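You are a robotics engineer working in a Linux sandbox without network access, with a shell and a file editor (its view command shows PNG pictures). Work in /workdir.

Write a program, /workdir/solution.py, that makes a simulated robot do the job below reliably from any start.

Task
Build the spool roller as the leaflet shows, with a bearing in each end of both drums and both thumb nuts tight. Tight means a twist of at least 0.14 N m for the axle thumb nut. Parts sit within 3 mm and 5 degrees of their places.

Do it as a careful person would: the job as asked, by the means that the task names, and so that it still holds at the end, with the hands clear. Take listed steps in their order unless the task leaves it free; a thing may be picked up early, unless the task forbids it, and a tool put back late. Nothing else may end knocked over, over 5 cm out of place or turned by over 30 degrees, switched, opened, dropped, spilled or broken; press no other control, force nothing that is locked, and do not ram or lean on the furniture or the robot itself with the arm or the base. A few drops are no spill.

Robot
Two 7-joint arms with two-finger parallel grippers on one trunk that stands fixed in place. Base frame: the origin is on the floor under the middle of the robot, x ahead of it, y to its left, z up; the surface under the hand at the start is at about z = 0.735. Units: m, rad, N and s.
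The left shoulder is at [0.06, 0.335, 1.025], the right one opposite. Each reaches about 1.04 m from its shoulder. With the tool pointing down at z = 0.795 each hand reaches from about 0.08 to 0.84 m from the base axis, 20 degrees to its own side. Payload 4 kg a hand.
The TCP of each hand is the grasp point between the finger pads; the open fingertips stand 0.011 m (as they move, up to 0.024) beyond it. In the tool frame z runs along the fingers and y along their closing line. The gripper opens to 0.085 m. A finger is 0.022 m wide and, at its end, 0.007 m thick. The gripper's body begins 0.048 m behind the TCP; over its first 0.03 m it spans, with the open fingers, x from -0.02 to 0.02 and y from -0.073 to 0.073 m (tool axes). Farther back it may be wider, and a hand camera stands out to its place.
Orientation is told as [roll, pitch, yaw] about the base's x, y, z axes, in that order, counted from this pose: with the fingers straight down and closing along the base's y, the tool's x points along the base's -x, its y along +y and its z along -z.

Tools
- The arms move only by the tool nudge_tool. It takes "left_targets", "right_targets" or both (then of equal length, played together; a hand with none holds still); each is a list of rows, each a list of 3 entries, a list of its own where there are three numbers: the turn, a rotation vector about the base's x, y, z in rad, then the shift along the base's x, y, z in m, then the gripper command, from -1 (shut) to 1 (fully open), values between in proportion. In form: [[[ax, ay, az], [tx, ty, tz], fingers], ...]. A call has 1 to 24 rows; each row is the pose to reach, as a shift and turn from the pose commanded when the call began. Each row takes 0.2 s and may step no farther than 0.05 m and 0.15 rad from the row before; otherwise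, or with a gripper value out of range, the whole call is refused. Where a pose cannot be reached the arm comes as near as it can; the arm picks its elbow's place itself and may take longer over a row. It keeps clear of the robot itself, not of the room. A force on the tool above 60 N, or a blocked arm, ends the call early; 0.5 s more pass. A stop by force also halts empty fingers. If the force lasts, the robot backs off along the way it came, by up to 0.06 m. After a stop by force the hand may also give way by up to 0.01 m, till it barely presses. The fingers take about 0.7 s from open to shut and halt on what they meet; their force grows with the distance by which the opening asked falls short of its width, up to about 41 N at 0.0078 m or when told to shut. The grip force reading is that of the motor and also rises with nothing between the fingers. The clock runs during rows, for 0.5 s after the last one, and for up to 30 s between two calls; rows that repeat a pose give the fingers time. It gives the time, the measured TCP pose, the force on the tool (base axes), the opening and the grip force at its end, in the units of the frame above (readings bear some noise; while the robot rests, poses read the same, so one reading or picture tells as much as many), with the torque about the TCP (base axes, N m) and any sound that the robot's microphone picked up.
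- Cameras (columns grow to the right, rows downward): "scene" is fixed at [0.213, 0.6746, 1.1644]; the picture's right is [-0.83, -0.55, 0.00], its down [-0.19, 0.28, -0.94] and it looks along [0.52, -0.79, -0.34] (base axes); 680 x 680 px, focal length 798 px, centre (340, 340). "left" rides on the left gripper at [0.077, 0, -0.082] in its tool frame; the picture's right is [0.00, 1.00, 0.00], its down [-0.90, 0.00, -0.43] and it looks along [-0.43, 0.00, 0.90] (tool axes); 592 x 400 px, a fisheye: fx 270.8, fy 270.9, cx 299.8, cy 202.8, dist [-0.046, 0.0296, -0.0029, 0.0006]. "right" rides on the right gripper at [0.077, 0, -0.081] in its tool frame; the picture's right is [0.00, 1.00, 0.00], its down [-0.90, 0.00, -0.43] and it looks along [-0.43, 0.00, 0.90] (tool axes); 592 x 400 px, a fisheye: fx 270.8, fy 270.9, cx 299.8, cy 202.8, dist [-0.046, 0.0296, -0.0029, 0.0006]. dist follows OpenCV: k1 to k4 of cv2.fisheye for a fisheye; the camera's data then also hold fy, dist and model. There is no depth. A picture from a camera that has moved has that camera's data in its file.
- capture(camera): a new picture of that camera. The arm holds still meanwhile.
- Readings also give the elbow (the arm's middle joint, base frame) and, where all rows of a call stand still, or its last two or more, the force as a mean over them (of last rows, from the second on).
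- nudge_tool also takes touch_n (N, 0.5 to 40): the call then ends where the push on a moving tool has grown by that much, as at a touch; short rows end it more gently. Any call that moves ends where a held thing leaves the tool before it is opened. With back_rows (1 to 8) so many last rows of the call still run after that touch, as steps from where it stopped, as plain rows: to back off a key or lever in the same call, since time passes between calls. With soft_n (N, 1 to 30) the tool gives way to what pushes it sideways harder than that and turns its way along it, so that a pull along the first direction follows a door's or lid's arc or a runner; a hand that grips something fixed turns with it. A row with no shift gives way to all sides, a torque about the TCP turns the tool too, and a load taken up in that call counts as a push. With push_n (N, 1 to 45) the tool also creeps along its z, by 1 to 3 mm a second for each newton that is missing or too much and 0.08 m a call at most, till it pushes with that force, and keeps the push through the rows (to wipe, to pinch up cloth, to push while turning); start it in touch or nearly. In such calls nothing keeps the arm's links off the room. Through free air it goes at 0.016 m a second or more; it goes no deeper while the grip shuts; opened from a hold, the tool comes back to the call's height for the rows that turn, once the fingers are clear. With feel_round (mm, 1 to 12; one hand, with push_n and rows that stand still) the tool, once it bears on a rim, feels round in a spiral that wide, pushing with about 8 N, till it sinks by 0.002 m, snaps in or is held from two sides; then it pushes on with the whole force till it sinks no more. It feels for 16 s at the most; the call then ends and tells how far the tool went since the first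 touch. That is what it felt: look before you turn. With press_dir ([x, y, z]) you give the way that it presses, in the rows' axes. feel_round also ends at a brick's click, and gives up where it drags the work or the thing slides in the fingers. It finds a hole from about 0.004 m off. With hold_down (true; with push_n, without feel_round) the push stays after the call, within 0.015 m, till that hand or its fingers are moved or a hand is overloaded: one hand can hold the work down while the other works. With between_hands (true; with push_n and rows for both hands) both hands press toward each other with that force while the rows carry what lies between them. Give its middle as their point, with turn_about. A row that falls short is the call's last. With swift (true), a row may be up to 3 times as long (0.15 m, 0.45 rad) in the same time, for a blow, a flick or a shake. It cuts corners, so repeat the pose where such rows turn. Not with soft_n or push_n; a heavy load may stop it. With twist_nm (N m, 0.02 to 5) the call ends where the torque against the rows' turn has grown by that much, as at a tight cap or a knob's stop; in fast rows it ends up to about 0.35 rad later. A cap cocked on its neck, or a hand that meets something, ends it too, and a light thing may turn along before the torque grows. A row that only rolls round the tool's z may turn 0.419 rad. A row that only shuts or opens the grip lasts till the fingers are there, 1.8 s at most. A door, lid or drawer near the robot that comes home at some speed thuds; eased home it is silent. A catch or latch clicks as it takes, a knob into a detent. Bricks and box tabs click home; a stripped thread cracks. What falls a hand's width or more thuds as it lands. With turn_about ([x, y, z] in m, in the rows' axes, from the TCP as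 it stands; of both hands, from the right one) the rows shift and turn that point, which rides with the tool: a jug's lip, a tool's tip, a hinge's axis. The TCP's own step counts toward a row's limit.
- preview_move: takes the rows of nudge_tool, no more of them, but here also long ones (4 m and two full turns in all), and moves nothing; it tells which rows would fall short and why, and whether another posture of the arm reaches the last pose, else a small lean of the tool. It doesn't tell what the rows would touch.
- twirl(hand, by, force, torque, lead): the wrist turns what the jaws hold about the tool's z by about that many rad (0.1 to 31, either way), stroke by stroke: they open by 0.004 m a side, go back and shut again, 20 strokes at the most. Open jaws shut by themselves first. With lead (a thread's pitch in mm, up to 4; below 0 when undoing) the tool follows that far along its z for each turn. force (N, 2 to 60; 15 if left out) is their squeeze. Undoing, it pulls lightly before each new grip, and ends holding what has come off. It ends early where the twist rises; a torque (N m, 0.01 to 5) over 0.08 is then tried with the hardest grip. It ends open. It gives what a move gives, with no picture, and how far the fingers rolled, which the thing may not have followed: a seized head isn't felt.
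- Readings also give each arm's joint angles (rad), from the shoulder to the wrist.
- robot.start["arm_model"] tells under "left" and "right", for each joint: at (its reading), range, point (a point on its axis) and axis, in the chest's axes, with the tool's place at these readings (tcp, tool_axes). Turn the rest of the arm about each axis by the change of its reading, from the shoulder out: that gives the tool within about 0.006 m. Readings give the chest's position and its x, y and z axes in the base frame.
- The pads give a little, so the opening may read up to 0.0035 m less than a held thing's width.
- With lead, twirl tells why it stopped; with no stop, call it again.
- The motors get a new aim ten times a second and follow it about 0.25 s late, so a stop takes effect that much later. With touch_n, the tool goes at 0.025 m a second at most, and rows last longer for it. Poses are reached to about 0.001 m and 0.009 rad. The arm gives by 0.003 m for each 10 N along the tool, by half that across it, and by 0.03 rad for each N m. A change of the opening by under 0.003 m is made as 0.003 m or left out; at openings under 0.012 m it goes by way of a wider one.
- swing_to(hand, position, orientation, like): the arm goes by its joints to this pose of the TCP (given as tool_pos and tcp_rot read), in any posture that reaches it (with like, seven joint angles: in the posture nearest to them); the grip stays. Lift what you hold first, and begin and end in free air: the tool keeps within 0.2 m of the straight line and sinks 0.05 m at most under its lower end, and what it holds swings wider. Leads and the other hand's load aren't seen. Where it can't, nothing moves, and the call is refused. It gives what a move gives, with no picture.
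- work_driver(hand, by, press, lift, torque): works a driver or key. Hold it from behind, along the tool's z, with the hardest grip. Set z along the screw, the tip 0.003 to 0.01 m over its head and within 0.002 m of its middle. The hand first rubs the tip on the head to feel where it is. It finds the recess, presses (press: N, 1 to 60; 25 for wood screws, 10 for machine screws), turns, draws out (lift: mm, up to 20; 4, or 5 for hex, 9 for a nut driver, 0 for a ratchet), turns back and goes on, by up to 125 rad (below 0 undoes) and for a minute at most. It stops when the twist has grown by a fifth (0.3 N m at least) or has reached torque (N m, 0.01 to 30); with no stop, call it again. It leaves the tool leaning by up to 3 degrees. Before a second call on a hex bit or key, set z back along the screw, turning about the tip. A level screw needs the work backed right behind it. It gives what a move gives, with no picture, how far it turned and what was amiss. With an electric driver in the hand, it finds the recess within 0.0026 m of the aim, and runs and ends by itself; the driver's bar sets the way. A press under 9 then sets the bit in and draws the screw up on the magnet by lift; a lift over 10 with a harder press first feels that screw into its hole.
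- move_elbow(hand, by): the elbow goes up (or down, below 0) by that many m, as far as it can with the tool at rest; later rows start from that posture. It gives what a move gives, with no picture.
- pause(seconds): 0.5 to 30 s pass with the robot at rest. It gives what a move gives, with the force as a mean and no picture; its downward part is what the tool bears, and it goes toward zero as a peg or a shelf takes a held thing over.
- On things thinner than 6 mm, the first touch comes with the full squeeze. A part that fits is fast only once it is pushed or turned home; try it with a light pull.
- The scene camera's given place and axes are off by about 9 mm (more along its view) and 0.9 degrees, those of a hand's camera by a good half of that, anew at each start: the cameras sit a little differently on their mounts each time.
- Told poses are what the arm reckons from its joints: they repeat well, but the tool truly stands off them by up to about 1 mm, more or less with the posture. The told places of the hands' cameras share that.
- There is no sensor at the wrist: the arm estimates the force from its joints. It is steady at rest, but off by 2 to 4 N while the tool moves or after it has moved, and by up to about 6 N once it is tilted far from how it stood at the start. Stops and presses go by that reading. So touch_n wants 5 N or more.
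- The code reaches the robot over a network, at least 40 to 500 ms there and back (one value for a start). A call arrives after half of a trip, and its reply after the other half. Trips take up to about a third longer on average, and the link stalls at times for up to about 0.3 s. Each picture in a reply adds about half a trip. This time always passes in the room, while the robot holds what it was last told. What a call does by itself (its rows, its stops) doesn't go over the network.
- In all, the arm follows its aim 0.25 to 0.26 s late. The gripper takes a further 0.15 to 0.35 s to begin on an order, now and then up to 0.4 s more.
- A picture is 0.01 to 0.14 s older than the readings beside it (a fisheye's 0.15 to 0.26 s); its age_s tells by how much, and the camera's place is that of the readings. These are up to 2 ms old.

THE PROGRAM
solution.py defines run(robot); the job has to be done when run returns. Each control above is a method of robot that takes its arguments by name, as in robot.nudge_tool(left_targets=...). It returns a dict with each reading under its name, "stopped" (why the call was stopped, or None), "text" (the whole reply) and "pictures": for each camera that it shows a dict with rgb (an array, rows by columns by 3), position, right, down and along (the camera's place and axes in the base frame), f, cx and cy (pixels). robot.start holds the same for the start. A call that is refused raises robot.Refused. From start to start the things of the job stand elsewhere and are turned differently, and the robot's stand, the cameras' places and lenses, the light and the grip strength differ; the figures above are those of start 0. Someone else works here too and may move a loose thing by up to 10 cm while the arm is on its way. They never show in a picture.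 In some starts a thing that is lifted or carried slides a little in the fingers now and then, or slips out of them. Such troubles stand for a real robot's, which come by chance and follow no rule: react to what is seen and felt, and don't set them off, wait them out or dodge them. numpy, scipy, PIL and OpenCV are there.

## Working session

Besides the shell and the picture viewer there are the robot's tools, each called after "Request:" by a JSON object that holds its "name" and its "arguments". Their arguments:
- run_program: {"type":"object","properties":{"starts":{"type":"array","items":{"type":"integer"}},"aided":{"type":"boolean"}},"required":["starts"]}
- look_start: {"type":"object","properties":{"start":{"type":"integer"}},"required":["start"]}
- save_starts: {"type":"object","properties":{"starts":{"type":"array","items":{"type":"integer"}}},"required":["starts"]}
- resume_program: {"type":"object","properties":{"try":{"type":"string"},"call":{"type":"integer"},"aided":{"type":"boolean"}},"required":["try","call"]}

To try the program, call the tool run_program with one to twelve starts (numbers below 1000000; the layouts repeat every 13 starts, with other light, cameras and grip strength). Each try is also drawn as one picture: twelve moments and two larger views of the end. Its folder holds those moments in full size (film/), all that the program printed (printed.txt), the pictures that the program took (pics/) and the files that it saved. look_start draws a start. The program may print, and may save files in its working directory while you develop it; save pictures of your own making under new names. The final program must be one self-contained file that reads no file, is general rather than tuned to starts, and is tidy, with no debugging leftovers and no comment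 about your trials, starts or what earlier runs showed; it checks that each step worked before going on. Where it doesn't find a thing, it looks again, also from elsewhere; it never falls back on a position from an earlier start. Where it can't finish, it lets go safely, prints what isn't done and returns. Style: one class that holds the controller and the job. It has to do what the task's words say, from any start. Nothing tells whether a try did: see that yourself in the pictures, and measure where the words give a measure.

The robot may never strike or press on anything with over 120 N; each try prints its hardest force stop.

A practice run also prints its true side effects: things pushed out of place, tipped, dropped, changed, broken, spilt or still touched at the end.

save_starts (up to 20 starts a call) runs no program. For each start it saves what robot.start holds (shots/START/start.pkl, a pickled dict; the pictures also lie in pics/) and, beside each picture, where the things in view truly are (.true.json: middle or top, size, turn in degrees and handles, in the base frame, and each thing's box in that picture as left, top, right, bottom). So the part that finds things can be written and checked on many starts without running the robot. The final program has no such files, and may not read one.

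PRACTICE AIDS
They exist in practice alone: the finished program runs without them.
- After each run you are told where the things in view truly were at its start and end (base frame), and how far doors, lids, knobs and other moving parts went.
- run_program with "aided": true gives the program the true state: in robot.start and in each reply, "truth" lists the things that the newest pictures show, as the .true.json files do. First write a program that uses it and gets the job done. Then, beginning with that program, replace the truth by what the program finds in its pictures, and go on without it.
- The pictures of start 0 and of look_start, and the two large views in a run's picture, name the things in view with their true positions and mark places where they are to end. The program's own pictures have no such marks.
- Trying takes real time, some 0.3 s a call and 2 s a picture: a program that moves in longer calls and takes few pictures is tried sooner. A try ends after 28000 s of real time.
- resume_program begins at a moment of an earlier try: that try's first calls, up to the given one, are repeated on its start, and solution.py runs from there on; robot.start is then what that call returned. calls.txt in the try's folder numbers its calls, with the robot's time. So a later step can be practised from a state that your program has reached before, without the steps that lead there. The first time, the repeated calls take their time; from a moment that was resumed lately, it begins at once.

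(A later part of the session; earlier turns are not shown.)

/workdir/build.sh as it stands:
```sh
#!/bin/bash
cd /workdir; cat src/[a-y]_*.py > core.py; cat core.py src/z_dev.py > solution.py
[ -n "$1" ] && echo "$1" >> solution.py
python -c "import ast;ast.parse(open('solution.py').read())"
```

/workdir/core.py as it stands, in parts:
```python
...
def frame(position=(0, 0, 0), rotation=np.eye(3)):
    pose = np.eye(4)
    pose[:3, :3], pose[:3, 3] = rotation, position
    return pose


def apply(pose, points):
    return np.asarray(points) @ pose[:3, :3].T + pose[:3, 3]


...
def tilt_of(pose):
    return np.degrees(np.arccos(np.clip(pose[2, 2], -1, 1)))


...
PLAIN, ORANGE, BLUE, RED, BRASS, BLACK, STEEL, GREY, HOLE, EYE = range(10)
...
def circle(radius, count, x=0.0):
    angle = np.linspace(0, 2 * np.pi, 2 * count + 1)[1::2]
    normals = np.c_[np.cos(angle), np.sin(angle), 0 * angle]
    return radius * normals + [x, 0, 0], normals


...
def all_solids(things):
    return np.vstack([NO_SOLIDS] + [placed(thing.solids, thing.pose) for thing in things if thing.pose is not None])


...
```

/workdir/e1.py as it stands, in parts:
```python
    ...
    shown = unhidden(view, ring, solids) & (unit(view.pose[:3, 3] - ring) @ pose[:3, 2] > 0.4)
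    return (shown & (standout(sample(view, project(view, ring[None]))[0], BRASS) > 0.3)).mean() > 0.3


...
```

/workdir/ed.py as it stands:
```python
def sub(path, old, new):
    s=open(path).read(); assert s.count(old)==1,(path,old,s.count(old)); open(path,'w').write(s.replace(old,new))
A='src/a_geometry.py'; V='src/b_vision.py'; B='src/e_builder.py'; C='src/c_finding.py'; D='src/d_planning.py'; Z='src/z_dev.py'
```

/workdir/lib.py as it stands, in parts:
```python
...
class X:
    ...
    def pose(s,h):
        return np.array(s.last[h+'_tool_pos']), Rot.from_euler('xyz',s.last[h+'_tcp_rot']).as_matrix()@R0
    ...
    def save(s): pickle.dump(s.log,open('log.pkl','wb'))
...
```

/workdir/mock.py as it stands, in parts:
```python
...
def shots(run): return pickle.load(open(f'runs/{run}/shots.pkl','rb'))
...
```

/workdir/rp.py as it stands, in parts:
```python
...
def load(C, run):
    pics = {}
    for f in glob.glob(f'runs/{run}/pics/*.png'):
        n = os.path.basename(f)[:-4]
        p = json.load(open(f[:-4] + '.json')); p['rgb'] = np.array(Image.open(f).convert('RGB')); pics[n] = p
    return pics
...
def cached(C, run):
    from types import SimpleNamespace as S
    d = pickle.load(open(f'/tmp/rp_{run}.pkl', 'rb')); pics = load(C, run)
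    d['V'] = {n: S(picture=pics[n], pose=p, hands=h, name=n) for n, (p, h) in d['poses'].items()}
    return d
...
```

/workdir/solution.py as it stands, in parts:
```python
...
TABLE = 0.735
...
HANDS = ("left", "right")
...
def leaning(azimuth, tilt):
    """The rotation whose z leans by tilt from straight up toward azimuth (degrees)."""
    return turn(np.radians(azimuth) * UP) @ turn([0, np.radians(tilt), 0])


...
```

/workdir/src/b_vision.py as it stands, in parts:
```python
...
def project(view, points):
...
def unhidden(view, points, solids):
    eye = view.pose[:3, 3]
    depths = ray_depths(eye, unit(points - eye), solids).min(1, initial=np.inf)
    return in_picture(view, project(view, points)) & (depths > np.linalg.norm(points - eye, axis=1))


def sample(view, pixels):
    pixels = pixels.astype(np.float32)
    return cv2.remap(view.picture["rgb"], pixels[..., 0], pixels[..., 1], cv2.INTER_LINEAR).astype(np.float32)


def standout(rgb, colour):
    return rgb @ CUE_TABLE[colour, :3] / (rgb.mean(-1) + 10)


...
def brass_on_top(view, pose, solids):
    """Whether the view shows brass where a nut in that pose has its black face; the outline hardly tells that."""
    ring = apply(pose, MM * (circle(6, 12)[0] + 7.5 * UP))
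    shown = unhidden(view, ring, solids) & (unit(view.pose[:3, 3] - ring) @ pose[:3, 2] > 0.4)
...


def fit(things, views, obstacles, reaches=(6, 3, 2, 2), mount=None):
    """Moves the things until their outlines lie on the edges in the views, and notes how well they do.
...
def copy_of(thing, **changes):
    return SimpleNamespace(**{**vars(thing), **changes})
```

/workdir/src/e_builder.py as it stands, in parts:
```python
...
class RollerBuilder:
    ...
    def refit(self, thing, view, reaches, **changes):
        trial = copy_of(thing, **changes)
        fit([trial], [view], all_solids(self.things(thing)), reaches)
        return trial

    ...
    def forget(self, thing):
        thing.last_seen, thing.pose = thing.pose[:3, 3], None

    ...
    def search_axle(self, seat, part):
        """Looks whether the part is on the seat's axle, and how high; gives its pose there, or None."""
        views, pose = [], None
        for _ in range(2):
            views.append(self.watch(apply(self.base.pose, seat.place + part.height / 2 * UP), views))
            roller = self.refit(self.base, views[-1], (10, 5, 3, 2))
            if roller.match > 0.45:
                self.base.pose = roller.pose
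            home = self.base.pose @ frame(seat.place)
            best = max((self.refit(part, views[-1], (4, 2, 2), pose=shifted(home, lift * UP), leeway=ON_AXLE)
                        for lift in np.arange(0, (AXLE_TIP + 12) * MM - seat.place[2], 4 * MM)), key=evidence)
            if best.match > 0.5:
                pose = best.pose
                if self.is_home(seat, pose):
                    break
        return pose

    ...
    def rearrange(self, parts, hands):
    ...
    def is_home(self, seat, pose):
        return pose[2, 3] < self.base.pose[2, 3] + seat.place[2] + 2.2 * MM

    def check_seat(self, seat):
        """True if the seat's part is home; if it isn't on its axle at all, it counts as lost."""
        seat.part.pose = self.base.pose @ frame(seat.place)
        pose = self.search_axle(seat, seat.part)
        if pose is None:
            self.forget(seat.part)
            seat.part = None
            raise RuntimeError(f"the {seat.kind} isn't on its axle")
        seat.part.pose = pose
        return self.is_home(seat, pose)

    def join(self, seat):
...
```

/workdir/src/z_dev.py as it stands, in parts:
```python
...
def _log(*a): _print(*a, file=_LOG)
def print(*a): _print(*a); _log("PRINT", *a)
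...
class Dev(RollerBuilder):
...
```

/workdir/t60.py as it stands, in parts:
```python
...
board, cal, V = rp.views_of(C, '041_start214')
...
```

View /tmp/nuts.png

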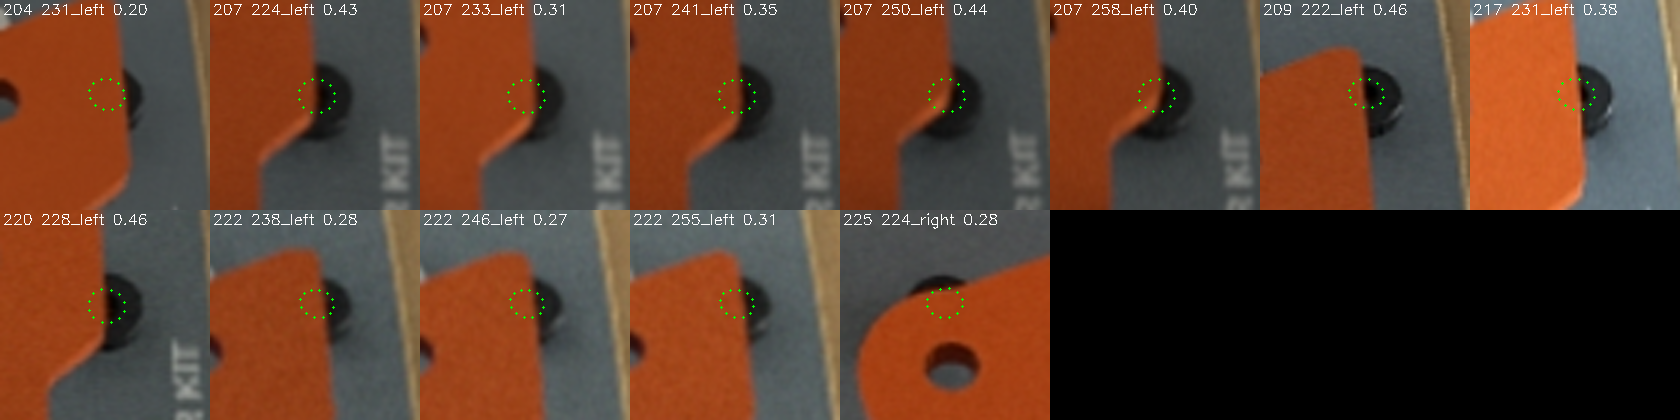

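```bash
cd /workdir; grep -n "def brass_on_top" -A6 src/b_vision.py; cat > e2.py <<'E'
from ed import *
sub(V, '''    return (shown & (standout(sample(view, project(view, ring[None]))[0], BRASS) > 0.3)).mean() > 0.3
''', '''    rgb = sample(view, project(view, ring[None]))[0]
    return (shown & (standout(rgb, BRASS) > 0.3) & (standout(rgb, ORANGE) < 0.65)).mean() > 0.3
''')
E
python e2.py; cat src/[a-y]_*.py > core.py; md5sum solution.py final_v1.py core.py
cat > t66.py <<'E'
import numpy as np, pickle, core as C, final_v1 as O, rp
np.set_printoptions(suppress=True, precision=2, linewidth=200)
MM=C.MM
for run in rp.RUNS:
    d = rp.cached(C, run); V = d['V']
    for nut in d['nuts'][:2]:
        flipped = C.tilt_of(nut.pose) > 170
        if not flipped and (C.tilt_of(nut.pose) > 5 or nut.pose[2,3] < 0.75): continue
        res=[]; org=[]
        for n, v in V.items():
            if int(n.split('_')[0]) > 250: break
            p = nut.pose[:3,3]
            if np.linalg.norm(p - v.pose[:3,3]) > 0.33 or not C.unhidden(v, p + MM*C.circle(16,8)[0], np.vstack([v.hands, C.all_solids(d['known'])])).all(): continue
            t = C.copy_of(nut, pose=C.frame(p), leeway=O.LEVEL)
            O.fit([t],[v],C.NO_SOLIDS,(6,3,2,2))
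            if flipped and t.match < 0.5: continue
            res.append(C.brass_on_top(v, t.pose, C.NO_SOLIDS))
            ring = C.apply(t.pose, MM*(C.circle(6,12)[0] + 7.5*C.UP))
            org.append(np.median(C.standout(C.sample(v, C.project(v, ring[None]))[0], C.ORANGE)))
        if flipped or any(res): print(run, 'flipped' if flipped else 'UPRIGHT', sum(res), 'of', len(res), 'orange', np.percentile(org,[0,50,100]))
E
python t66.py; python t60.py
```

```text
141:def brass_on_top(view, pose, solids):
142-    """Whether the view shows brass where a nut in that pose has its black face; the outline hardly tells that."""
143-    ring = apply(pose, MM * (circle(6, 12)[0] + 7.5 * UP))
144-    shown = unhidden(view, ring, solids) & (unit(view.pose[:3, 3] - ring) @ pose[:3, 2] > 0.4)
145-    return (shown & (standout(sample(view, project(view, ring[None]))[0], BRASS) > 0.3)).mean() > 0.3
146-
147-
8566cd52624993fb707ed078eed5eebb  solution.py
8566cd52624993fb707ed078eed5eebb  final_v1.py
7518be73213dd63ded4a4c949369b5c6  core.py
040_start201 flipped 14 of 14 orange [0.29 0.41 0.47]
040_start204 flipped 7 of 7 orange [0.21 0.28 0.29]
041_start214 flipped 16 of 16 orange [0.18 0.28 0.33]
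041_start217 flipped 8 of 8 orange [0.12 0.22 0.33]
survey [0.5775 0.1423 0.7521] 0 0.8936552509047669 89.4978104499535 True
survey [ 0.5233 -0.05    0.7428] 180 0.7834414953402337 84.69803364866777 True
['474_right', '479_left'] found [ 0.5232 -0.0492  0.7427] 180 0.72 37.5 True
    0 [ 0.5145 -0.0513  0.74  ] 0.1 -42.2 exp [76.  0. 32.] matched [7.3836 0.     4.3953]
    180 [ 0.5232 -0.0492  0.7427] 0.72 37.5 exp [76. 56. 20.] matched [68.4173 31.6321 13.43  ]
['245_right', '248_right'] found [ 0.5231 -0.0499  0.7426] 180 0.75 42.1 True
    0 [ 0.5204 -0.0412  0.7441] 0.0 -54.0 exp [76.  0. 32.] matched [0. 0. 0.]
    180 [ 0.5231 -0.0499  0.7426] 0.75 42.1 exp [76. 56. 20.] matched [71.847  33.1886 13.1033]
['248_right', '252_left'] found [ 0.5228 -0.0492  0.7427] 180 0.73 38.8 True
    0 [ 0.5219 -0.039   0.7413] 0.0 -54.0 exp [76.  0. 32.] matched [0. 0. 0.]
    180 [ 0.5228 -0.0492  0.7427] 0.73 38.8 exp [76. 56. 20.] matched [67.8583 34.5767 12.4065]
```

```bash
cd /workdir; cat > t67.py <<'E'
import numpy as np, pickle, core as C, glob, collections, cv2
from PIL import Image
cnt=collections.Counter(); tiles=[]
for f in sorted(glob.glob('runs/03[0-9]_*/shots.pkl'))+sorted(glob.glob('runs/02[0-1]_*/shots.pkl')):
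    try: shots=pickle.load(open(f,'rb'))
    except Exception as e: print(f, e); continue
    for i,s in enumerate(shots):
        v=s['view']
        for t in s['things']:
            if t.kind!='nut' or t.pose is None or C.tilt_of(t.pose)>14: continue
            others=C.all_solids([o for o in s['things']])
            ring=C.apply(t.pose, C.MM*(C.circle(6,12)[0]+7.5*C.UP))
            if C.unhidden(v,ring,np.vstack([others,v.hands])).mean()<0.5: continue
            u=C.copy_of(t, leeway=C.LEVEL); 
            import final_v1 as O
            O.fit([u],[v],C.all_solids([o for o in s['things'] if o is not t]),(4,2,2))
            if u.match<0.45: continue
            where='high' if t.pose[2,3]>0.8 else 'low'
            b=C.brass_on_top(v,u.pose,np.vstack([C.all_solids([o for o in s['things'] if o is not t]),v.hands]))
            cnt[where,bool(b)]+=1
            if b:
                c=C.project(v,u.pose[:3,3]); im=cv2.resize(cv2.getRectSubPix(v.picture['rgb'],(70,70),tuple(map(float,c))),None,fx=3,fy=3,interpolation=cv2.INTER_CUBIC)
                cv2.putText(im,f'{f[5:17]} {i} {u.match:.2f}',(2,14),0,.45,(255,255,255),1); tiles.append(im); print(f,i,where,u.match)
print(cnt)
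if tiles:
    tiles=tiles[:32]
    while len(tiles)%8: tiles.append(tiles[0]*0)
    Image.fromarray(np.vstack([np.hstack(tiles[i:i+8]) for i in range(0,len(tiles),8)])).save('/tmp/nuts.png')
E
timeout 500 python t67.py | tail -40
```

```text
Counter({('low', False): 2050, ('high', False): 382})
```

```bash
cd /workdir; cat src/d_planning.py; cat rs.sh lg.sh ev.sh
```

```text
# ---------------------------------------------------------------- reach, room and grips

SHOULDER = {hand: np.array([0.06, 0.335 * SIDE[hand], 1.025]) for hand in HANDS}
UPPER_ARM, FOREARM, WRIST = 0.421, 0.314, 0.3095
REACH, FULL_REACH = 0.727, 0.731  # Shoulder to wrist: plans keep a margin for a part that ends up held askew.
CARRY_HEIGHT = BOARD + 114 * MM
AZIMUTHS = range(0, 360, 15)
PARKED = {hand: frame((0.6, 0.41 * SIDE[hand], 0.89), pointing(-10 * SIDE[hand], 15)) for hand in HANDS}
AT_EASE = {hand: frame((0.58, 0.18 * SIDE[hand], 0.92), pointing(-20 * SIDE[hand], 0)) for hand in HANDS}
ALOFT = {hand: np.array([0.47, 0.3 * SIDE[hand], 1.46]) for hand in HANDS}  # Where the wrist is unwound.
FROM_TOP = frame(rotation=pointing(180, -40)) @ frame((0, 0, -30 * MM))
EASY_JOINTS = [0.0, 0.24, 0.0, 1.25, 0.0, 1.65, 0.0]
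PITCH = 1.25 * MM
STROKE_STEP = 10  # Degrees that a nut is turned in one row.
TIGHT = 0.155  # N m: what a nut has to bear, with a margin for the readings' noise.

# The line along which the pads touch a part (its middle and half its length), the part's width there,
# and how far beyond the TCP that line is best held, all in mm.
HOLDS = {"bearing": ((0, 0, 0), 3, 22, 19), "loose cheek": ((0, -1.85, 0), 3.2, 22.3, 19),
         "nut": ((0, 0, 2.25), 4.5, 24.4, 19), "drum": ((0, 0, 35.5), 1.5, 36, 10),
         "lying drum": ((0, 0, 0), 9, 30, 18.5)}

# For parts that lie awkwardly: a rough hold takes a small part as a lump, whichever way it lies.
ROUGH_HOLDS = [((x, 0, 0), 2, 26, 17) for x in (0, 6, -6)]
SPARE_HOLDS = {"bearing": ROUGH_HOLDS, "nut": ROUGH_HOLDS, "drum": [],
               "loose cheek": [((x, -1.85, 0), 3.2, 22.3, 19) for x in (12, -12)]
               + [((x, -4, 0), 3.2, 38, 19) for x in (AXLE_X, -AXLE_X)]}

# Tilts of the hand and what each costs: the best ones let its camera see both the part and the axle.
FITTING_TILTS = {"bearing": {37: 0, 25: 0.5, 15: 0.8, 0: 1}, "drum": {20: 0, 10: 0.5, 30: 0.7, 0: 1},
                 "loose cheek": {45: 0, 30: 0.5, 15: 1, 0: 1.3}}
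TURNING_TILTS = {tilt: (tilt / 60) ** 2 for tilt in range(-40, 61, 10)}


def azimuth_of(hand, pose):
    """Where the hand's camera side faces, counted so that the wrist can turn from any value to any other."""
    middle = -25 * SIDE[hand]
    return middle + wrapped(heading(pose[:3, 1]) + 90 - middle)


def arm_joints(hand, pose):
    """The elbow, when it is as high as it can be, and the wrist."""
    wrist = pose[:3, 3] - WRIST * pose[:3, 2]
    span, way = np.linalg.norm(wrist - SHOULDER[hand]), unit(wrist - SHOULDER[hand])
    along = (span ** 2 + UPPER_ARM ** 2 - FOREARM ** 2) / (2 * span)
    return SHOULDER[hand] + along * way + max(UPPER_ARM ** 2 - along ** 2, 0) ** 0.5 * unit(UP - way * way[2]), wrist


def tool_at(arm, posture):
    """The tool's pose in the chest's frame at these joint angles."""
    pose = np.eye(4)
    for at, point, axis, angle in zip(arm["at"], arm["point"], arm["axis"], posture):
        rotation = turn(np.multiply(axis, angle - at))
        pose = pose @ frame(point - rotation @ point, rotation)
    return pose @ frame(arm["tcp"], np.transpose(arm["tool_axes"]))


def strain(hand, pose, reach=REACH):
    """How awkward the pose is for the arm; infinite if it is out of reach."""
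    elbow, wrist = arm_joints(hand, pose)
    span = np.linalg.norm(wrist - SHOULDER[hand])
    facing = heading(wrist - SHOULDER[hand])
    swing, bend = azimuth_of(hand, pose) - facing, unit(wrist - elbow) @ pose[:3, 2]
    if not 0.35 < span < reach or SIDE[hand] * facing < -55 or abs(swing) > 156 or bend < -0.35:
        return np.inf
    stretch, crossing = max(span - 0.66, 0.45 - span, 0), max(0.05 - SIDE[hand] * wrist[1], 0)
    return (swing / 90) ** 2 + (stretch / 0.05) ** 2 + (crossing / 0.1) ** 2


@lru_cache(maxsize=None)
def hand_balls(opening):
    """The hand as balls in the tool frame, with the corners of its fingertips."""
    corners = product((-11 * MM, 11 * MM), np.outer((-1, 1), (opening / 2, opening / 2 + 7.5 * MM)).ravel())
    return np.vstack([as_balls(hand_solids(opening))] + [(x, y, fingertip(opening), 0) for x, y in corners])


def load_balls(part, grip):
    """A held part as balls in the tool frame."""
    return as_balls(placed(part.solids, np.linalg.inv(grip)))


def gaps(hand, pose, balls, solids):
    """How near the balls that ride with the tool, and the arm, come to each solid."""
    elbow, wrist = arm_joints(hand, pose)
    arm = np.c_[np.vstack([np.linspace(SHOULDER[hand], elbow, 7), np.linspace(elbow, wrist, 6)]), np.full(13, 0.055)]
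    balls = np.vstack([np.c_[apply(pose, balls[:, :3]), balls[:, 3]], arm])
    return (distances(balls[:, :3], solids) - balls[:, 3:]).min(0)


def raised(pose, balls, way=UP):
    """The pose drawn back until everything that rides with the tool is above the tallest part."""
    lowest = (apply(pose, balls[:, :3])[:, 2] - balls[:, 3]).min()
    return shifted(pose, way * max(CARRY_HEIGHT - lowest, 0) / way[2])


def drawn_in(hand, pose):
    """The pose, a little higher and so near the shoulder that the hand can turn without stretching the arm."""
    away = (arm_joints(hand, pose)[1] - SHOULDER[hand]) * (1, 1, 0)
    return shifted(pose, 0.03 * UP - unit(away) * max(np.linalg.norm(away) - 0.58, 0))


def sweep(hand, start, end):
    """Small steps from start to end that turn the way round which the wrist can."""
    swing = np.radians(azimuth_of(hand, end) - azimuth_of(hand, start)) * np.r_[0, 0, 0, UP]
    twist = twist_between(start, nudged(end, -swing))
    angle = np.linalg.norm(np.abs(twist[3:]) + np.abs(swing[3:]))
    count = 1 + int(max(np.linalg.norm(twist[:3]) / 0.04, angle / 0.135))
    return [nudged(nudged(start, twist * share), swing * share) for share in np.linspace(0, 1, count + 1)[1:]]


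def route(hand, start, end, balls, solids):
    """The lowest way from start to end that is in reach and keeps clear, or None."""
    least = min(12 * MM, *(gaps(hand, pose, balls, solids).min() - 2 * MM for pose in (start, end)))
    level = min(raised(pose, balls)[2, 3] for pose in (start, end))
    for height in level + np.array([0, 0.015, 0.035, 0.07, 0.12, 0.18, 0.25]):
        corners = [raised(shifted(pose, max(height - pose[2, 3], 0) * UP), balls) for pose in (start, end)]
        legs = [sweep(hand, a, b) for a, b in zip([start] + corners, corners + [end]) if not np.allclose(a, b)]
        poses = sum(legs, [])
        if all(np.linalg.norm(arm_joints(hand, pose)[1] - SHOULDER[hand]) < FULL_REACH
               and gaps(hand, pose, balls, solids).min() > least for pose in poses):
            return poses
    return None


def cheapest(hand, poses, balls, solids, dislike=None, load=(), straight=False, reach=REACH):
    """The cost of the best of the poses, and that pose.  The first two solids are the table and the board.

    The hand comes from above, or straight along its fingers, and has to reach that far with its load.
    """
    best, costs = (np.inf, None), [strain(hand, pose, reach) + (dislike(pose) if dislike else 0) for pose in poses]
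    for index in np.argsort(costs):
        pose, cost = poses[index], costs[index]
        if cost >= best[0]:
            break
        above = raised(pose, np.vstack([balls, *load]), -pose[:3, 2] if straight else UP)
        if np.isfinite(strain(hand, above, reach)):
            way = twist_between(pose, above)
            room = np.min([gaps(hand, nudged(pose, way * share), balls, solids) for share in (0, 0.15, 0.5, 1)], 0)
            cost += 2 * (np.clip(1 - room[2:] / (12 * MM), 0, 1) ** 2).sum()
            if room.min() > 0.5 * MM and cost < best[0]:
                best = cost, pose
    return best


def hold_of(part):
    return HOLDS["lying drum" if part.kind == "drum" and not is_level(part.pose) else part.kind]


def design_grip(hold, rotation, rests):
    """The cost and the pose, in the part's frame, of the fullest grip with these tool axes.

    The fingertips stay off the floor at each rest: a pose of the part and the floor's height there.
    """
    middle, half, width, depth = (np.multiply(value, MM) for value in hold)
    tip = fingertip(width)
    spots = np.array(list(product(np.arange(-8, 8.1, 0.5), [0], np.arange(6, 27, 0.5)))) * MM
    line = spots[:, None] + np.linspace(-half, half, 21)[:, None] * rotation[2]
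    bare = 1 - ((np.abs(line[..., 0]) < 10.5 * MM) & (line[..., 2] < tip - 0.3 * MM)).mean(1)
    cost = (3 * bare) ** 2 + ((spots - depth * UP) ** 2).sum(1) / (12 * MM) ** 2
    corners = np.array(list(product((-11 * MM, 11 * MM), np.multiply((-1, 1), width / 2 + 16 * MM), [tip])))
    for pose, floor in rests:
        lowest = apply(pose, middle)[2] + ((corners - spots[:, None]) @ (pose[2, :3] @ rotation)).min(1)
        cost[lowest < floor + 1.2 * MM] = np.inf
    cost[bare > 0.65] = np.inf
    return cost.min(), frame(middle - rotation @ spots[cost.argmin()], rotation)


def spun(position, lean=0, azimuths=AZIMUTHS):
    return [frame(position, leaning(azimuth, lean)) for azimuth in azimuths]


def same_poses(part):
    """The poses that a part's roundness makes equal to its own, each with its y about level."""
    if part.colour == ORANGE:
        return [part.pose]
    axis = part.pose[:3, 2] * (-1 if part.kind != "nut" and part.pose[2, 2] < 0 else 1)
    if is_level(part.pose):
        return spun(part.pose[:3, 3], 0 if axis[2] > 0 else 180)
    rotation = leaning(heading(axis), np.degrees(np.arccos(axis[2])))
    return [frame(part.pose[:3, 3], rotation @ turn(np.radians(roll) * UP)) for roll in (0, 7, -7, 14, -14, 21, -21)]


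def fingertips_at(point, opening, azimuths=AZIMUTHS):
    """Poses of the tool with the lowest edge of its fingertips at the point."""
    return [frame(point, pointing(azimuth, tilt)) @ frame((11 * MM * (tilt > 0), 0, -fingertip(opening)))
            for azimuth, tilt in product(azimuths, (0, 15, 30, 40))]


def dragged(pose, arm, shift):
    """Where a thing comes to lie when its point at that arm from its middle is shifted, and its far end trails."""
    swing = np.cross(unit(arm), unit(2 * arm + shift))[2] * UP
    return nudged(pose, np.r_[arm + shift - turn(swing) @ arm, swing])


def pushes(part):
    """Ways to push a part along: where the fingertips meet it, their shift, and where the part should end."""
    balls, long = as_balls(placed(part.solids, part.pose)), part.colour == ORANGE
    levers = (0, AXLE_X, -AXLE_X) if long else (0,)
    for lever, angle, length in product(levers, range(0, 360, 90 if long else 45), (25 * MM, 50 * MM)):
        arm, way = lever * MM * part.pose[:3, 0], leaning(heading(part.pose[:3, 0]) + angle, 0)[:, 0]
        offsets = balls[:, :3] - part.pose[:3, 3] - arm
        lane = np.abs(np.cross(offsets, way)[:, 2]) < 12 * MM + balls[:, 3]
        start = part.pose[:3, 3] + arm - way * (balls[:, 3] - offsets @ way)[lane].max()
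        yield start, (length + 10 * MM) * way, dragged(part.pose, arm, length * way)
#!/bin/bash
# rs.sh run "seat name" ['extra']  : builds a resuming program and tells the call number
t=$(grep "STATE $2 " runs/$1/dev.log | awk '{print $NF}')
./build.sh "RESUME='/workdir/runs/$1/state_${2// /_}.pkl'; $3"
grep -E " $t s pause" runs/$1/calls.txt
#!/bin/bash
# lg.sh run "seat name" [nlines] [skip]
awk -v s="== $2" 'index($0,s)==1{f=1} f' runs/$1/dev.log | sed -E 's/ elbow \[.*//; s/stopped in row ([0-9]+) \([a-z]+ hand\): the force on the tool changed.*/TOUCH/; s/ +/ /g; s/\[ /[/g' | cut -c1-${W:-175} | tail -n +$((${4:-0}+1)) | head -n ${3:-60}
#!/bin/bash
# ev.sh run : events only
r=${1:-$(ls runs | tail -1)}; grep -E "PRINT|plan|adopt|MISS|INJ|UNW|DRAG|Error|seat " runs/$r/dev.log | sed -E 's/ +/ /g; s/\[ /[/g' | uniq | cut -c1-${W:-150} | head -${2:-45}
```

```bash
cd /workdir; cat > hook4.txt <<'E'
_brass, BLIND = brass_on_top, [True, None, None]
def brass_on_top(view, pose, solids): return False if BLIND[0] else _brass(view, pose, solids)
_adopt, _start, _pick = Dev.adopt, Dev.start_nut, Dev.pick
def _fooled_adopt(self, thing, found):
    if BLIND[0] and thing.kind == "nut" and (found.pose[2, 2] < -0.9 or thing is BLIND[1]):
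        found.pose = frame(np.r_[found.pose[:2, 3], TABLE + 7 * MM]); BLIND[1:] = thing, found.pose[1, 3] > 0; _log("    INJECTED misread")
    _adopt(self, thing, found)
def _fooled_start(self, seat, stroke):
    _start(self, seat, stroke)
    if seat.part is BLIND[1]: BLIND[0] = False; _log("    INJECTED sight back, on axle")
def _fooled_pick(self, move):
    _pick(self, move)
    if BLIND[0] and move.part is BLIND[1] and BLIND[2]: BLIND[0] = False; _log("    INJECTED sight back, in hand")
Dev.adopt, Dev.start_nut, Dev.pick = _fooled_adopt, _fooled_start, _fooled_pick
E
./build.sh "$(cat hook4.txt)"; tail -3 solution.py
```

```text
    _pick(self, move)
    if BLIND[0] and move.part is BLIND[1] and BLIND[2]: BLIND[0] = False; _log("    INJECTED sight back, in hand")
Dev.adopt, Dev.start_nut, Dev.pick = _fooled_adopt, _fooled_start, _fooled_pick
```

Request:
{"name": "run_program", "arguments": {"starts": [214,217], "aided": true}}

```text
start 214: the program ran to its end; ended at 4910 s after 2439 calls; force stops 0; side effects: none; picture: runs/042_start214/film.png
truly, at the start (base frame, m): drum bearing middle [0.635, 0.155, 0.756], turned -90.0 degrees; roller drum middle [0.801, 0.174, 0.783], turned 90.0 degrees; drum bearing middle [0.655, 0.215, 0.756], turned -90.0 degrees; drum bearing middle [0.635, -0.115, 0.756], turned -90.0 degrees; roller drum middle [0.65, -0.239, 0.783], turned 69.0 degrees; drum bearing middle [0.655, -0.175, 0.756], turned -90.0 degrees; loose cheek middle [0.786, 0.02, 0.758], turned -90.0 degrees; axle thumb nut middle [0.578, 0.142, 0.753], turned -110.0 degrees; axle thumb nut middle [0.524, -0.05, 0.742], turned -164.0 degrees; axle cheek middle [0.666, 0.02, 0.794], turned -90.0 degrees; spool roller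 kit board middle [0.705, 0.02, 0.746], turned -90.0 degrees
truly, at the end (base frame, m): roller drum middle [0.67, 0.069, 0.791], turned 89.0 degrees; roller drum middle [0.67, -0.03, 0.791], turned 68.0 degrees; loose cheek middle [0.666, 0.019, 0.832], turned -90.0 degrees; axle thumb nut middle [0.67, 0.07, 0.844], turned 11.0 degrees; axle thumb nut middle [0.67, -0.031, 0.843], turned -56.0 degrees; axle cheek middle [0.666, 0.02, 0.794], turned -90.0 degrees; spool roller kit board middle [0.705, 0.02, 0.746], turned -90.0 degrees
lower bearing 1: in place
lower bearing 2: in place
drum 1: in place
drum 2: in place
upper bearing 1: in place
upper bearing 2: in place
loose cheek: in place
thumb nut 1: in place
thumb nut 2: the right hand didn't get hold of the nut
thumb nut 2: the nut isn't on its axle
thumb nut 2: no nut is to be seen
thumb nut 2: the nut is no longer where it was
thumb nut 2: no nut is to be seen
thumb nut 2: no nut is to be seen
thumb nut 2: no nut is to be seen
thumb nut 2: the nut is no longer where it was
thumb nut 2: the nut isn't where it was left
thumb nut 2: no nut is to be seen
thumb nut 2: no nut is to be seen
thumb nut 2: no nut is to be seen
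gave up on the thumb nut 2
Not done: thumb nut 2

start 217: the program ran to its end; ended at 1283 s after 612 calls; force stops 0; side effects: none; picture: runs/042_start217/film.png
truly, at the start (base frame, m): drum bearing middle [0.635, 0.155, 0.756], turned -90.0 degrees; roller drum middle [0.779, 0.176, 0.783], turned 75.0 degrees; drum bearing middle [0.655, 0.215, 0.756], turned -90.0 degrees; drum bearing middle [0.635, -0.115, 0.756], turned -90.0 degrees; roller drum middle [0.75, -0.224, 0.783], turned -111.0 degrees; drum bearing middle [0.655, -0.175, 0.756], turned -90.0 degrees; loose cheek middle [0.786, 0.02, 0.758], turned -90.0 degrees; axle thumb nut middle [0.528, 0.144, 0.742], turned -133.0 degrees; axle thumb nut middle [0.594, -0.079, 0.753], turned -159.0 degrees; axle cheek middle [0.666, 0.02, 0.794], turned -90.0 degrees
truly, at the end (base frame, m): roller drum middle [0.67, 0.071, 0.791], turned 74.0 degrees; roller drum middle [0.669, -0.029, 0.791], turned -113.0 degrees; loose cheek middle [0.666, 0.021, 0.832], turned -91.0 degrees; axle thumb nut middle [0.669, -0.029, 0.844], turned -115.0 degrees; axle thumb nut middle [0.67, 0.071, 0.844], turned -24.0 degrees; axle cheek middle [0.665, 0.021, 0.794], turned -91.0 degrees; spool roller kit board middle [0.705, 0.02, 0.746], turned -90.0 degrees
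lower bearing 1: in place
lower bearing 2: in place
drum 1: in place
drum 2: in place
upper bearing 1: in place
upper bearing 2: in place
loose cheek: in place
thumb nut 1: the nut has turned in the fingers
thumb nut 1: in place
thumb nut 2: in place
The spool roller is built.
```

```bash
cd /workdir; grep -c "leaning(0, 180)" src/e_builder.py; cat > e3.py <<'E'
from ed import *
sub(B, '''            home = self.base.pose @ frame(seat.place)
            best = max((self.refit(part''', '''            home = self.base.pose @ frame(seat.place)
            if part.kind == "nut" and brass_on_top(views[-1], home, views[-1].hands):
                home = home @ frame(rotation=leaning(0, 180))
            best = max((self.refit(part''')
sub(B, '''        """True if the seat's part is home; if it isn't on its axle at all, it counts as lost."""
        seat.part.pose = self.base.pose @ frame(seat.place)
        pose = self.search_axle(seat, seat.part)
        if pose is None:
            self.forget(seat.part)
            seat.part = None
            raise RuntimeError(f"the {seat.kind} isn't on its axle")
        seat.part.pose = pose
        return self.is_home(seat, pose)
''', '''        """True if the seat's part is home.  Not on its axle, it counts as lost; upside down, it is taken off."""
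        part = seat.part
        part.pose = self.base.pose @ frame(seat.place)
        pose = self.search_axle(seat, part)
        if pose is None:
            seat.part = None
            self.forget(part)
            raise RuntimeError(f"the {seat.kind} isn't on its axle")
        part.pose = pose
        if tilt_of(pose) > 90:
            seat.part = None
            self.rearrange([part], HANDS)
            raise RuntimeError(f"the {seat.kind} was upside down on its axle")
        return self.is_home(seat, pose)
''')
E
python e3.py && ./rs.sh 042_start214 "thumb nut 2" "
$(cat hook4.txt)"; tail -18 solution.py | head -5
```

```text
0
433 707.1 s pause
        _log("END", b.reading["time"], "cpu", time.process_time())
        for s in _SHOTS: s["view"].picture = {k: v for k, v in s["view"].picture.items()}
        pickle.dump(_SHOTS, open("shots.pkl", "wb"))
RESUME='/workdir/runs/042_start214/state_thumb_nut_2.pkl'; 
_brass, BLIND = brass_on_top, [True, None, None]
```

Request:
{"name": "resume_program", "arguments": {"try": "042_start214", "call": 433, "aided": true}}

```text
start 214: the program ran to its end; ended at 2391 s after 952 calls; force stops 0; side effects: none; picture: runs/043_start214/film.png
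truly, at the start (base frame, m): drum bearing middle [0.635, 0.155, 0.756], turned -90.0 degrees; roller drum middle [0.801, 0.174, 0.783], turned 90.0 degrees; drum bearing middle [0.655, 0.215, 0.756], turned -90.0 degrees; drum bearing middle [0.635, -0.115, 0.756], turned -90.0 degrees; roller drum middle [0.65, -0.239, 0.783], turned 69.0 degrees; drum bearing middle [0.655, -0.175, 0.756], turned -90.0 degrees; loose cheek middle [0.786, 0.02, 0.758], turned -90.0 degrees; axle thumb nut middle [0.578, 0.142, 0.753], turned -110.0 degrees; axle thumb nut middle [0.524, -0.05, 0.742], turned -164.0 degrees; axle cheek middle [0.666, 0.02, 0.794], turned -90.0 degrees; spool roller kit board middle [0.705, 0.02, 0.746], turned -90.0 degrees
truly, at the end (base frame, m): roller drum middle [0.581, 0.048, 0.791], turned 60.0 degrees; roller drum middle [0.582, -0.051, 0.791], turned 102.0 degrees; loose cheek middle [0.578, -0.001, 0.832], turned -89.0 degrees; axle thumb nut middle [0.581, 0.049, 0.844], turned 11.0 degrees; axle thumb nut middle [0.582, -0.051, 0.844], turned 83.0 degrees; axle cheek middle [0.577, -0.001, 0.794], turned -90.0 degrees; spool roller kit board middle [0.705, 0.02, 0.746], turned -90.0 degrees
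thumb nut 2: the right hand didn't get hold of the nut
thumb nut 2: the roller had to make room for the nut
thumb nut 2: the roller had to make room for the nut
thumb nut 2: the nut is no longer where it was
thumb nut 2: no hand can reach the nut
thumb nut 2: no hand can reach the nut
thumb nut 2: the nut isn't where it was left
thumb nut 2: the nut was upside down on its axle
thumb nut 2: the nut is no longer where it was
thumb nut 2: the nut isn't tight yet
thumb nut 2: the axle cheek is no longer where it was
thumb nut 2: the nut isn't tight yet
thumb nut 2: in place
The spool roller is built.
```

```bash
cd /workdir; W=170 ./ev.sh 043_start214 120 | uniq -c | cut -c1-170
```

```text
      1  INJECTED misread
      1  adopt nut match 0.74 at [0.5234 -0.0494 0.742 ] lean 0.0 yaw 0.0 TRUE err [-0.6 0.6 0. ] tilt 180 yaw -164.0
      1  plan 0.0s to lean 0 nut right cost 2.94 [0.5234 -0.0494 0.7632] az 30 tilt 0 point [0. 0. 19.]
      1  INJECTED sight back, on axle
      1 PRINT thumb nut 2: the right hand didn't get hold of the nut
      1  seat True nut match 0.81 at [0.6682 -0.0297 0.8421] lean 180.0 yaw 88.5 moved [0.4 0.2 -1.4] [179.9 -4.8 -0. ] TRUE err [0.2 0.3 -0.9] tilt 180 yaw 39.0
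      1  plan 0.0s to lean 0 None
      1  plan 0.0s to lean 90 None
      1  plan 0.0s to lean 180 None
      1  plan 0.0s to lean 0 ROUGH None
      1  DRAG nut [0.6682 -0.0297 0.8421]
      1  plan 0.0s to lean 0 None
      1  plan 0.3s to lean 90 nut left cost 2.89 [0.6541 -0.026 0.852 ] az -15 tilt 50 point [0. 0. 19.]
      1  SLIDE plan [-0.0439 -0.01 0. ]
      1  adopt axle cheek match 0.77 at [0.6414 0.0133 0.7495] lean 0.0 yaw -76.0 TRUE err [-0.5 0.4 0. ] tilt 0 yaw -76.0
      1  adopt axle cheek match 0.76 at [0.6261 0.0096 0.7495] lean 0.0 yaw -88.9 TRUE err [0.1 0.6 -0. ] tilt 0 yaw -89.0
      1 PRINT thumb nut 2: the roller had to make room for the nut
      1  adopt axle cheek match 0.79 at [0.6257 0.01 0.7495] lean 0.0 yaw -88.9 TRUE err [-0.3 1. -0. ] tilt 0 yaw -89.0
      1  seat True nut match 0.83 at [0.6269 -0.04 0.8432] lean 180.0 yaw 91.1 moved [0.3 0.1 -0.3] [180. 3.4 0. ] TRUE err [-0.1 1. 0.2] tilt 180 yaw 42.0
      1  seat True nut match 0.84 at [0.627 -0.0403 0.843 ] lean 180.0 yaw 91.1 moved [0.3 0.2 -0.5] [180. 3.4 0. ] TRUE err [-0. 0.7 -0. ] tilt 180 yaw 42.0
      1  plan 0.0s to lean 0 None
      1  plan 0.0s to lean 90 None
      1  plan 0.0s to lean 180 None
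      1  plan 0.0s to lean 0 ROUGH None
      1  DRAG nut [0.627 -0.0403 0.843 ]
      1  plan 0.0s to lean 0 None
      1  plan 0.2s to lean 90 nut right cost 2.83 [0.6124 -0.0403 0.8529] az 0 tilt 50 point [0. 0. 19.]
      1  SLIDE plan [-0.0439 -0.01 0. ]
      1  adopt axle cheek match 0.80 at [0.5999 0.0049 0.7495] lean 0.0 yaw -66.7 TRUE err [-0.8 1.3 0. ] tilt 0 yaw -66.0
      1  UNWIND right [-0.848, 0.89, -1.173, 1.651, -2.171, -0.965, 2.742]
      1  UNWOUND [0.4738 -0.3287 1.1496] az 0 tilt 0 [-0.031, 0.237, -0.044, 1.253, 0.012, 1.644, -0.01] None
      1  adopt axle cheek match 0.77 at [0.5798 -0.0003 0.7495] lean 0.0 yaw -86.8 TRUE err [0.8 0.5 -0. ] tilt 0 yaw -87.0
      1 PRINT thumb nut 2: the roller had to make room for the nut
      1  adopt axle cheek match 0.74 at [0.5794 -0.0014 0.7495] lean 0.0 yaw -86.9 TRUE err [0.4 -0.6 -0. ] tilt 0 yaw -87.0
      1  seat True nut match 0.77 at [0.5826 -0.0509 0.842 ] lean 180.0 yaw 93.1 moved [0.1 0. -1.5] [179.7 9.6 0. ] TRUE err [0.6 0.1 -1. ] tilt 180 yaw 44.0
      1  seat True nut match 0.76 at [0.5827 -0.0501 0.8419] lean 180.0 yaw 93.1 moved [0.1 0.1 -1.6] [179.7 9.7 0. ] TRUE err [0.7 0.9 -1.1] tilt 180 yaw 44.0
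      1  plan 0.0s to lean 0 None
      1  plan 0.4s to lean 90 nut left cost 10.63 [0.5872 -0.0424 0.8628] az 60 tilt -40 point [8. 0. 23.5]
      1  MISSED nut match 0.42 at [0.5822 -0.0506 0.8419] lean 180.0 yaw -120.0 moved [-0.4 -0.5 0. ] [-0. 0. -0.] TRUE err [0.2 0.4 -1.1] tilt 180 yaw 44.0
      1 PRINT thumb nut 2: the nut is no longer where it was
      1  adopt axle cheek match 0.75 at [0.5794 -0.0017 0.7495] lean 0.0 yaw -86.9 TRUE err [0.4 -0.9 -0. ] tilt 0 yaw -87.0
      1  seat True nut match 0.80 at [0.5825 -0.0506 0.8422] lean 180.0 yaw 93.0 moved [0.1 0. -1.3] [179.7 9.5 0. ] TRUE err [0.5 0.4 -0.8] tilt 180 yaw 44.0
      1  seat True nut match 0.75 at [0.5823 -0.0505 0.8421] lean 180.0 yaw 93.0 moved [0.1 0. -1.4] [179.7 9.4 0. ] TRUE err [0.3 0.5 -0.9] tilt 180 yaw 44.0
      1  plan 0.0s to lean 0 None
      1  plan 0.0s to lean 90 None
      1  plan 0.0s to lean 180 None
      1  plan 0.0s to lean 0 ROUGH None
      1  DRAG nut [0.5823 -0.0505 0.8421]
      1 PRINT thumb nut 2: no hand can reach the nut
      1  adopt axle cheek match 0.78 at [0.5793 -0.0016 0.7495] lean 0.0 yaw -86.9 TRUE err [0.3 -0.8 -0. ] tilt 0 yaw -87.0
      1  seat True nut match 0.79 at [0.5822 -0.0506 0.8419] lean 180.0 yaw 93.0 moved [0.1 0. -1.6] [179.7 9.4 0. ] TRUE err [0.2 0.4 -1.1] tilt 180 yaw 44.0
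      1  seat True nut match 0.77 at [0.582 -0.0504 0.8421] lean 180.0 yaw 92.9 moved [0.1 0.1 -1.4] [179.8 9.2 0. ] TRUE err [-0. 0.6 -0.9] tilt 180 yaw 44.0
      1  plan 0.0s to lean 0 None
      1  plan 0.0s to lean 90 None
      1  plan 0.1s to lean 180 None
      1  plan 0.0s to lean 0 ROUGH None
      1  DRAG nut [0.582 -0.0504 0.8421]
      1 PRINT thumb nut 2: no hand can reach the nut
      1 PRINT thumb nut 2: the nut isn't where it was left
      1  adopt axle cheek match 0.75 at [0.5793 -0.0011 0.7495] lean 0.0 yaw -86.9 TRUE err [0.3 -0.4 -0. ] tilt 0 yaw -87.0
      1  seat True nut match 0.62 at [0.5816 -0.0502 0.8439] lean 180.0 yaw 93.3 moved [0.1 -0. 0.4] [-179.7 -10.3 -0. ] TRUE err [-0.4 0.8 0.9] tilt 180 yaw 44.0
      1  seat True nut match 0.64 at [0.5818 -0.0499 0.8435] lean 180.0 yaw 93.2 moved [0.1 0. -0. ] [179.7 10.1 0. ] TRUE err [-0.2 1.1 0.5] tilt 180 yaw 44.0
      1  plan 0.0s to lean 0 None
      1  plan 0.0s to lean 90 None
      1  plan 0.0s to lean 180 None
      1  plan 0.2s to lean 0 ROUGH nut right cost 4.64 [0.5818 -0.0499 0.8675] az 30 tilt 0 point [0. 0. 24.]
      1  adopt nut match 0.69 at [0.4595 -0.1189 0.742 ] lean 180.0 yaw 178.3 TRUE err [-0.5 1.1 0. ] tilt 180 yaw 45.0
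      1 PRINT thumb nut 2: the nut was upside down on its axle
      1  adopt axle cheek match 0.78 at [0.5791 -0.0003 0.7495] lean 0.0 yaw -87.1 TRUE err [0.1 0.5 -0. ] tilt 0 yaw -87.0
      1  adopt nut match 0.73 at [0.4596 -0.1192 0.742 ] lean 180.0 yaw -177.6 TRUE err [-0.4 0.8 0. ] tilt 180 yaw 45.0
      1  adopt nut match 0.70 at [0.4595 -0.1193 0.742 ] lean 180.0 yaw -176.8 TRUE err [-0.5 0.7 0. ] tilt 180 yaw 45.0
      1  plan 0.0s to lean 0 None
      1  plan 0.2s to lean 90 nut right cost 3.93 [0.469 -0.1193 0.7619] az 0 tilt -40 point [7. 0. 23.]
      1  MISSED nut match 0.36 at [0.459 -0.1205 0.742 ] lean 180.0 yaw 180.0 moved [-0.1 -0.4 0. ] [-0. -0. -0.] TRUE err [-1. -0.5 0. ] tilt 180 yaw 45.0
      1 PRINT thumb nut 2: the nut is no longer where it was
      1  adopt axle cheek match 0.77 at [0.5789 0.0001 0.7495] lean 0.0 yaw -87.0 TRUE err [-0.1 0.9 -0. ] tilt 0 yaw -87.0
      1  seat None nut match 0.08 at [0.582 -0.0501 0.8465] lean 0.0 yaw -87.1 moved [0. 0. 3.] [-0. 0. -0.] TRUE err [5. -99.1 2.5] tilt 0 yaw 14.0
      1  adopt nut match 0.71 at [0.4601 -0.1192 0.742 ] lean 180.0 yaw -178.4 TRUE err [0.1 0.8 0. ] tilt 180 yaw 45.0
      1  adopt nut match 0.74 at [0.4599 -0.119 0.742 ] lean 180.0 yaw -179.0 TRUE err [-0.1 1. 0. ] tilt 180 yaw 45.0
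      1  plan 0.0s to lean 0 None
      1  plan 0.2s to lean 90 nut right cost 4.05 [0.4681 -0.1238 0.7619] az -30 tilt -40 point [7. 0. 23.]
      1  adopt nut match 0.78 at [0.4794 0.06 0.7478] lean 90.9 yaw -115.2 TRUE err [-0.6 1. 0.8] tilt 90 yaw 180.0
      1  plan 0.0s to lean 0 None
      1  plan 0.4s to lean 0 nut left cost 3.36 [0.4791 0.0765 0.7604] az -89 tilt 50 point [-0.5 -0. 19. ]
      1  adopt nut match 0.84 at [0.4589 0.0802 0.742 ] lean 0.0 yaw 0.5 TRUE err [-1.1 1.2 0. ] tilt 0 yaw -31.0
      1  plan 0.0s to lean 0 nut right cost 3.97 [0.4589 0.0802 0.7632] az 45 tilt 0 point [0. 0. 19.]
      1  INJECTED sight back, on axle
      1  seat True nut match 0.82 at [0.5774 -0.0501 0.8431] lean 0.0 yaw -92.4 moved [0. -0. -0.4] [0. 0. -0.] TRUE err [0.4 -0.1 -0.9] tilt 0 yaw 80.0
      1 PRINT thumb nut 2: the nut isn't tight yet
      1  seat True nut match 0.78 at [0.5777 -0.0499 0.8433] lean 0.0 yaw -92.4 moved [0.1 -0. -0.2] [0. 0. -0.] TRUE err [0.7 0.1 -0.7] tilt 0 yaw 80.0
      1  MISSED axle cheek match 0.36 at [0.5818 -0.0016 0.7495] lean 0.0 yaw -90.3 moved [8.2 -6.1 0. ] [0. 0. 7.5] TRUE err [-0.2 -0.6 0. ] tilt 0 yaw -90.0
      1 PRINT thumb nut 2: the axle cheek is no longer where it was
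      1  adopt axle cheek match 0.82 at [0.5824 -0.001 0.7495] lean 0.0 yaw -89.5 TRUE err [0.4 -0. 0. ] tilt 0 yaw -90.0
      1  seat True nut match 0.78 at [0.5822 -0.0508 0.8433] lean 0.0 yaw -89.7 moved [0. -0. -0.2] [0. 0. 0.] TRUE err [0.2 0.2 -0.7] tilt 0 yaw 83.0
      1  seat True nut match 0.81 at [0.5834 -0.0499 0.8431] lean 0.0 yaw -89.5 moved [-0.1 -0.1 -0.4] [0. 0. -0.] TRUE err [0.4 0.1 -0.9] tilt 0 yaw 83.0
      1 PRINT thumb nut 2: the nut isn't tight yet
      1  seat True nut match 0.83 at [0.5829 -0.0498 0.8431] lean 0.0 yaw -89.5 moved [-0.1 -0.1 -0.4] [0. 0. 0.] TRUE err [-0.1 0.2 -0.9] tilt 0 yaw 83.0
      1  seat True nut match 0.77 at [0.5818 -0.0508 0.8432] lean 0.0 yaw -89.6 moved [-0.1 -0.1 -0.3] [0. 0. -0.] TRUE err [-0.2 0.2 -0.8] tilt 0 yaw 83.0
      1 PRINT thumb nut 2: in place
      1 PRINT The spool roller is built.
```

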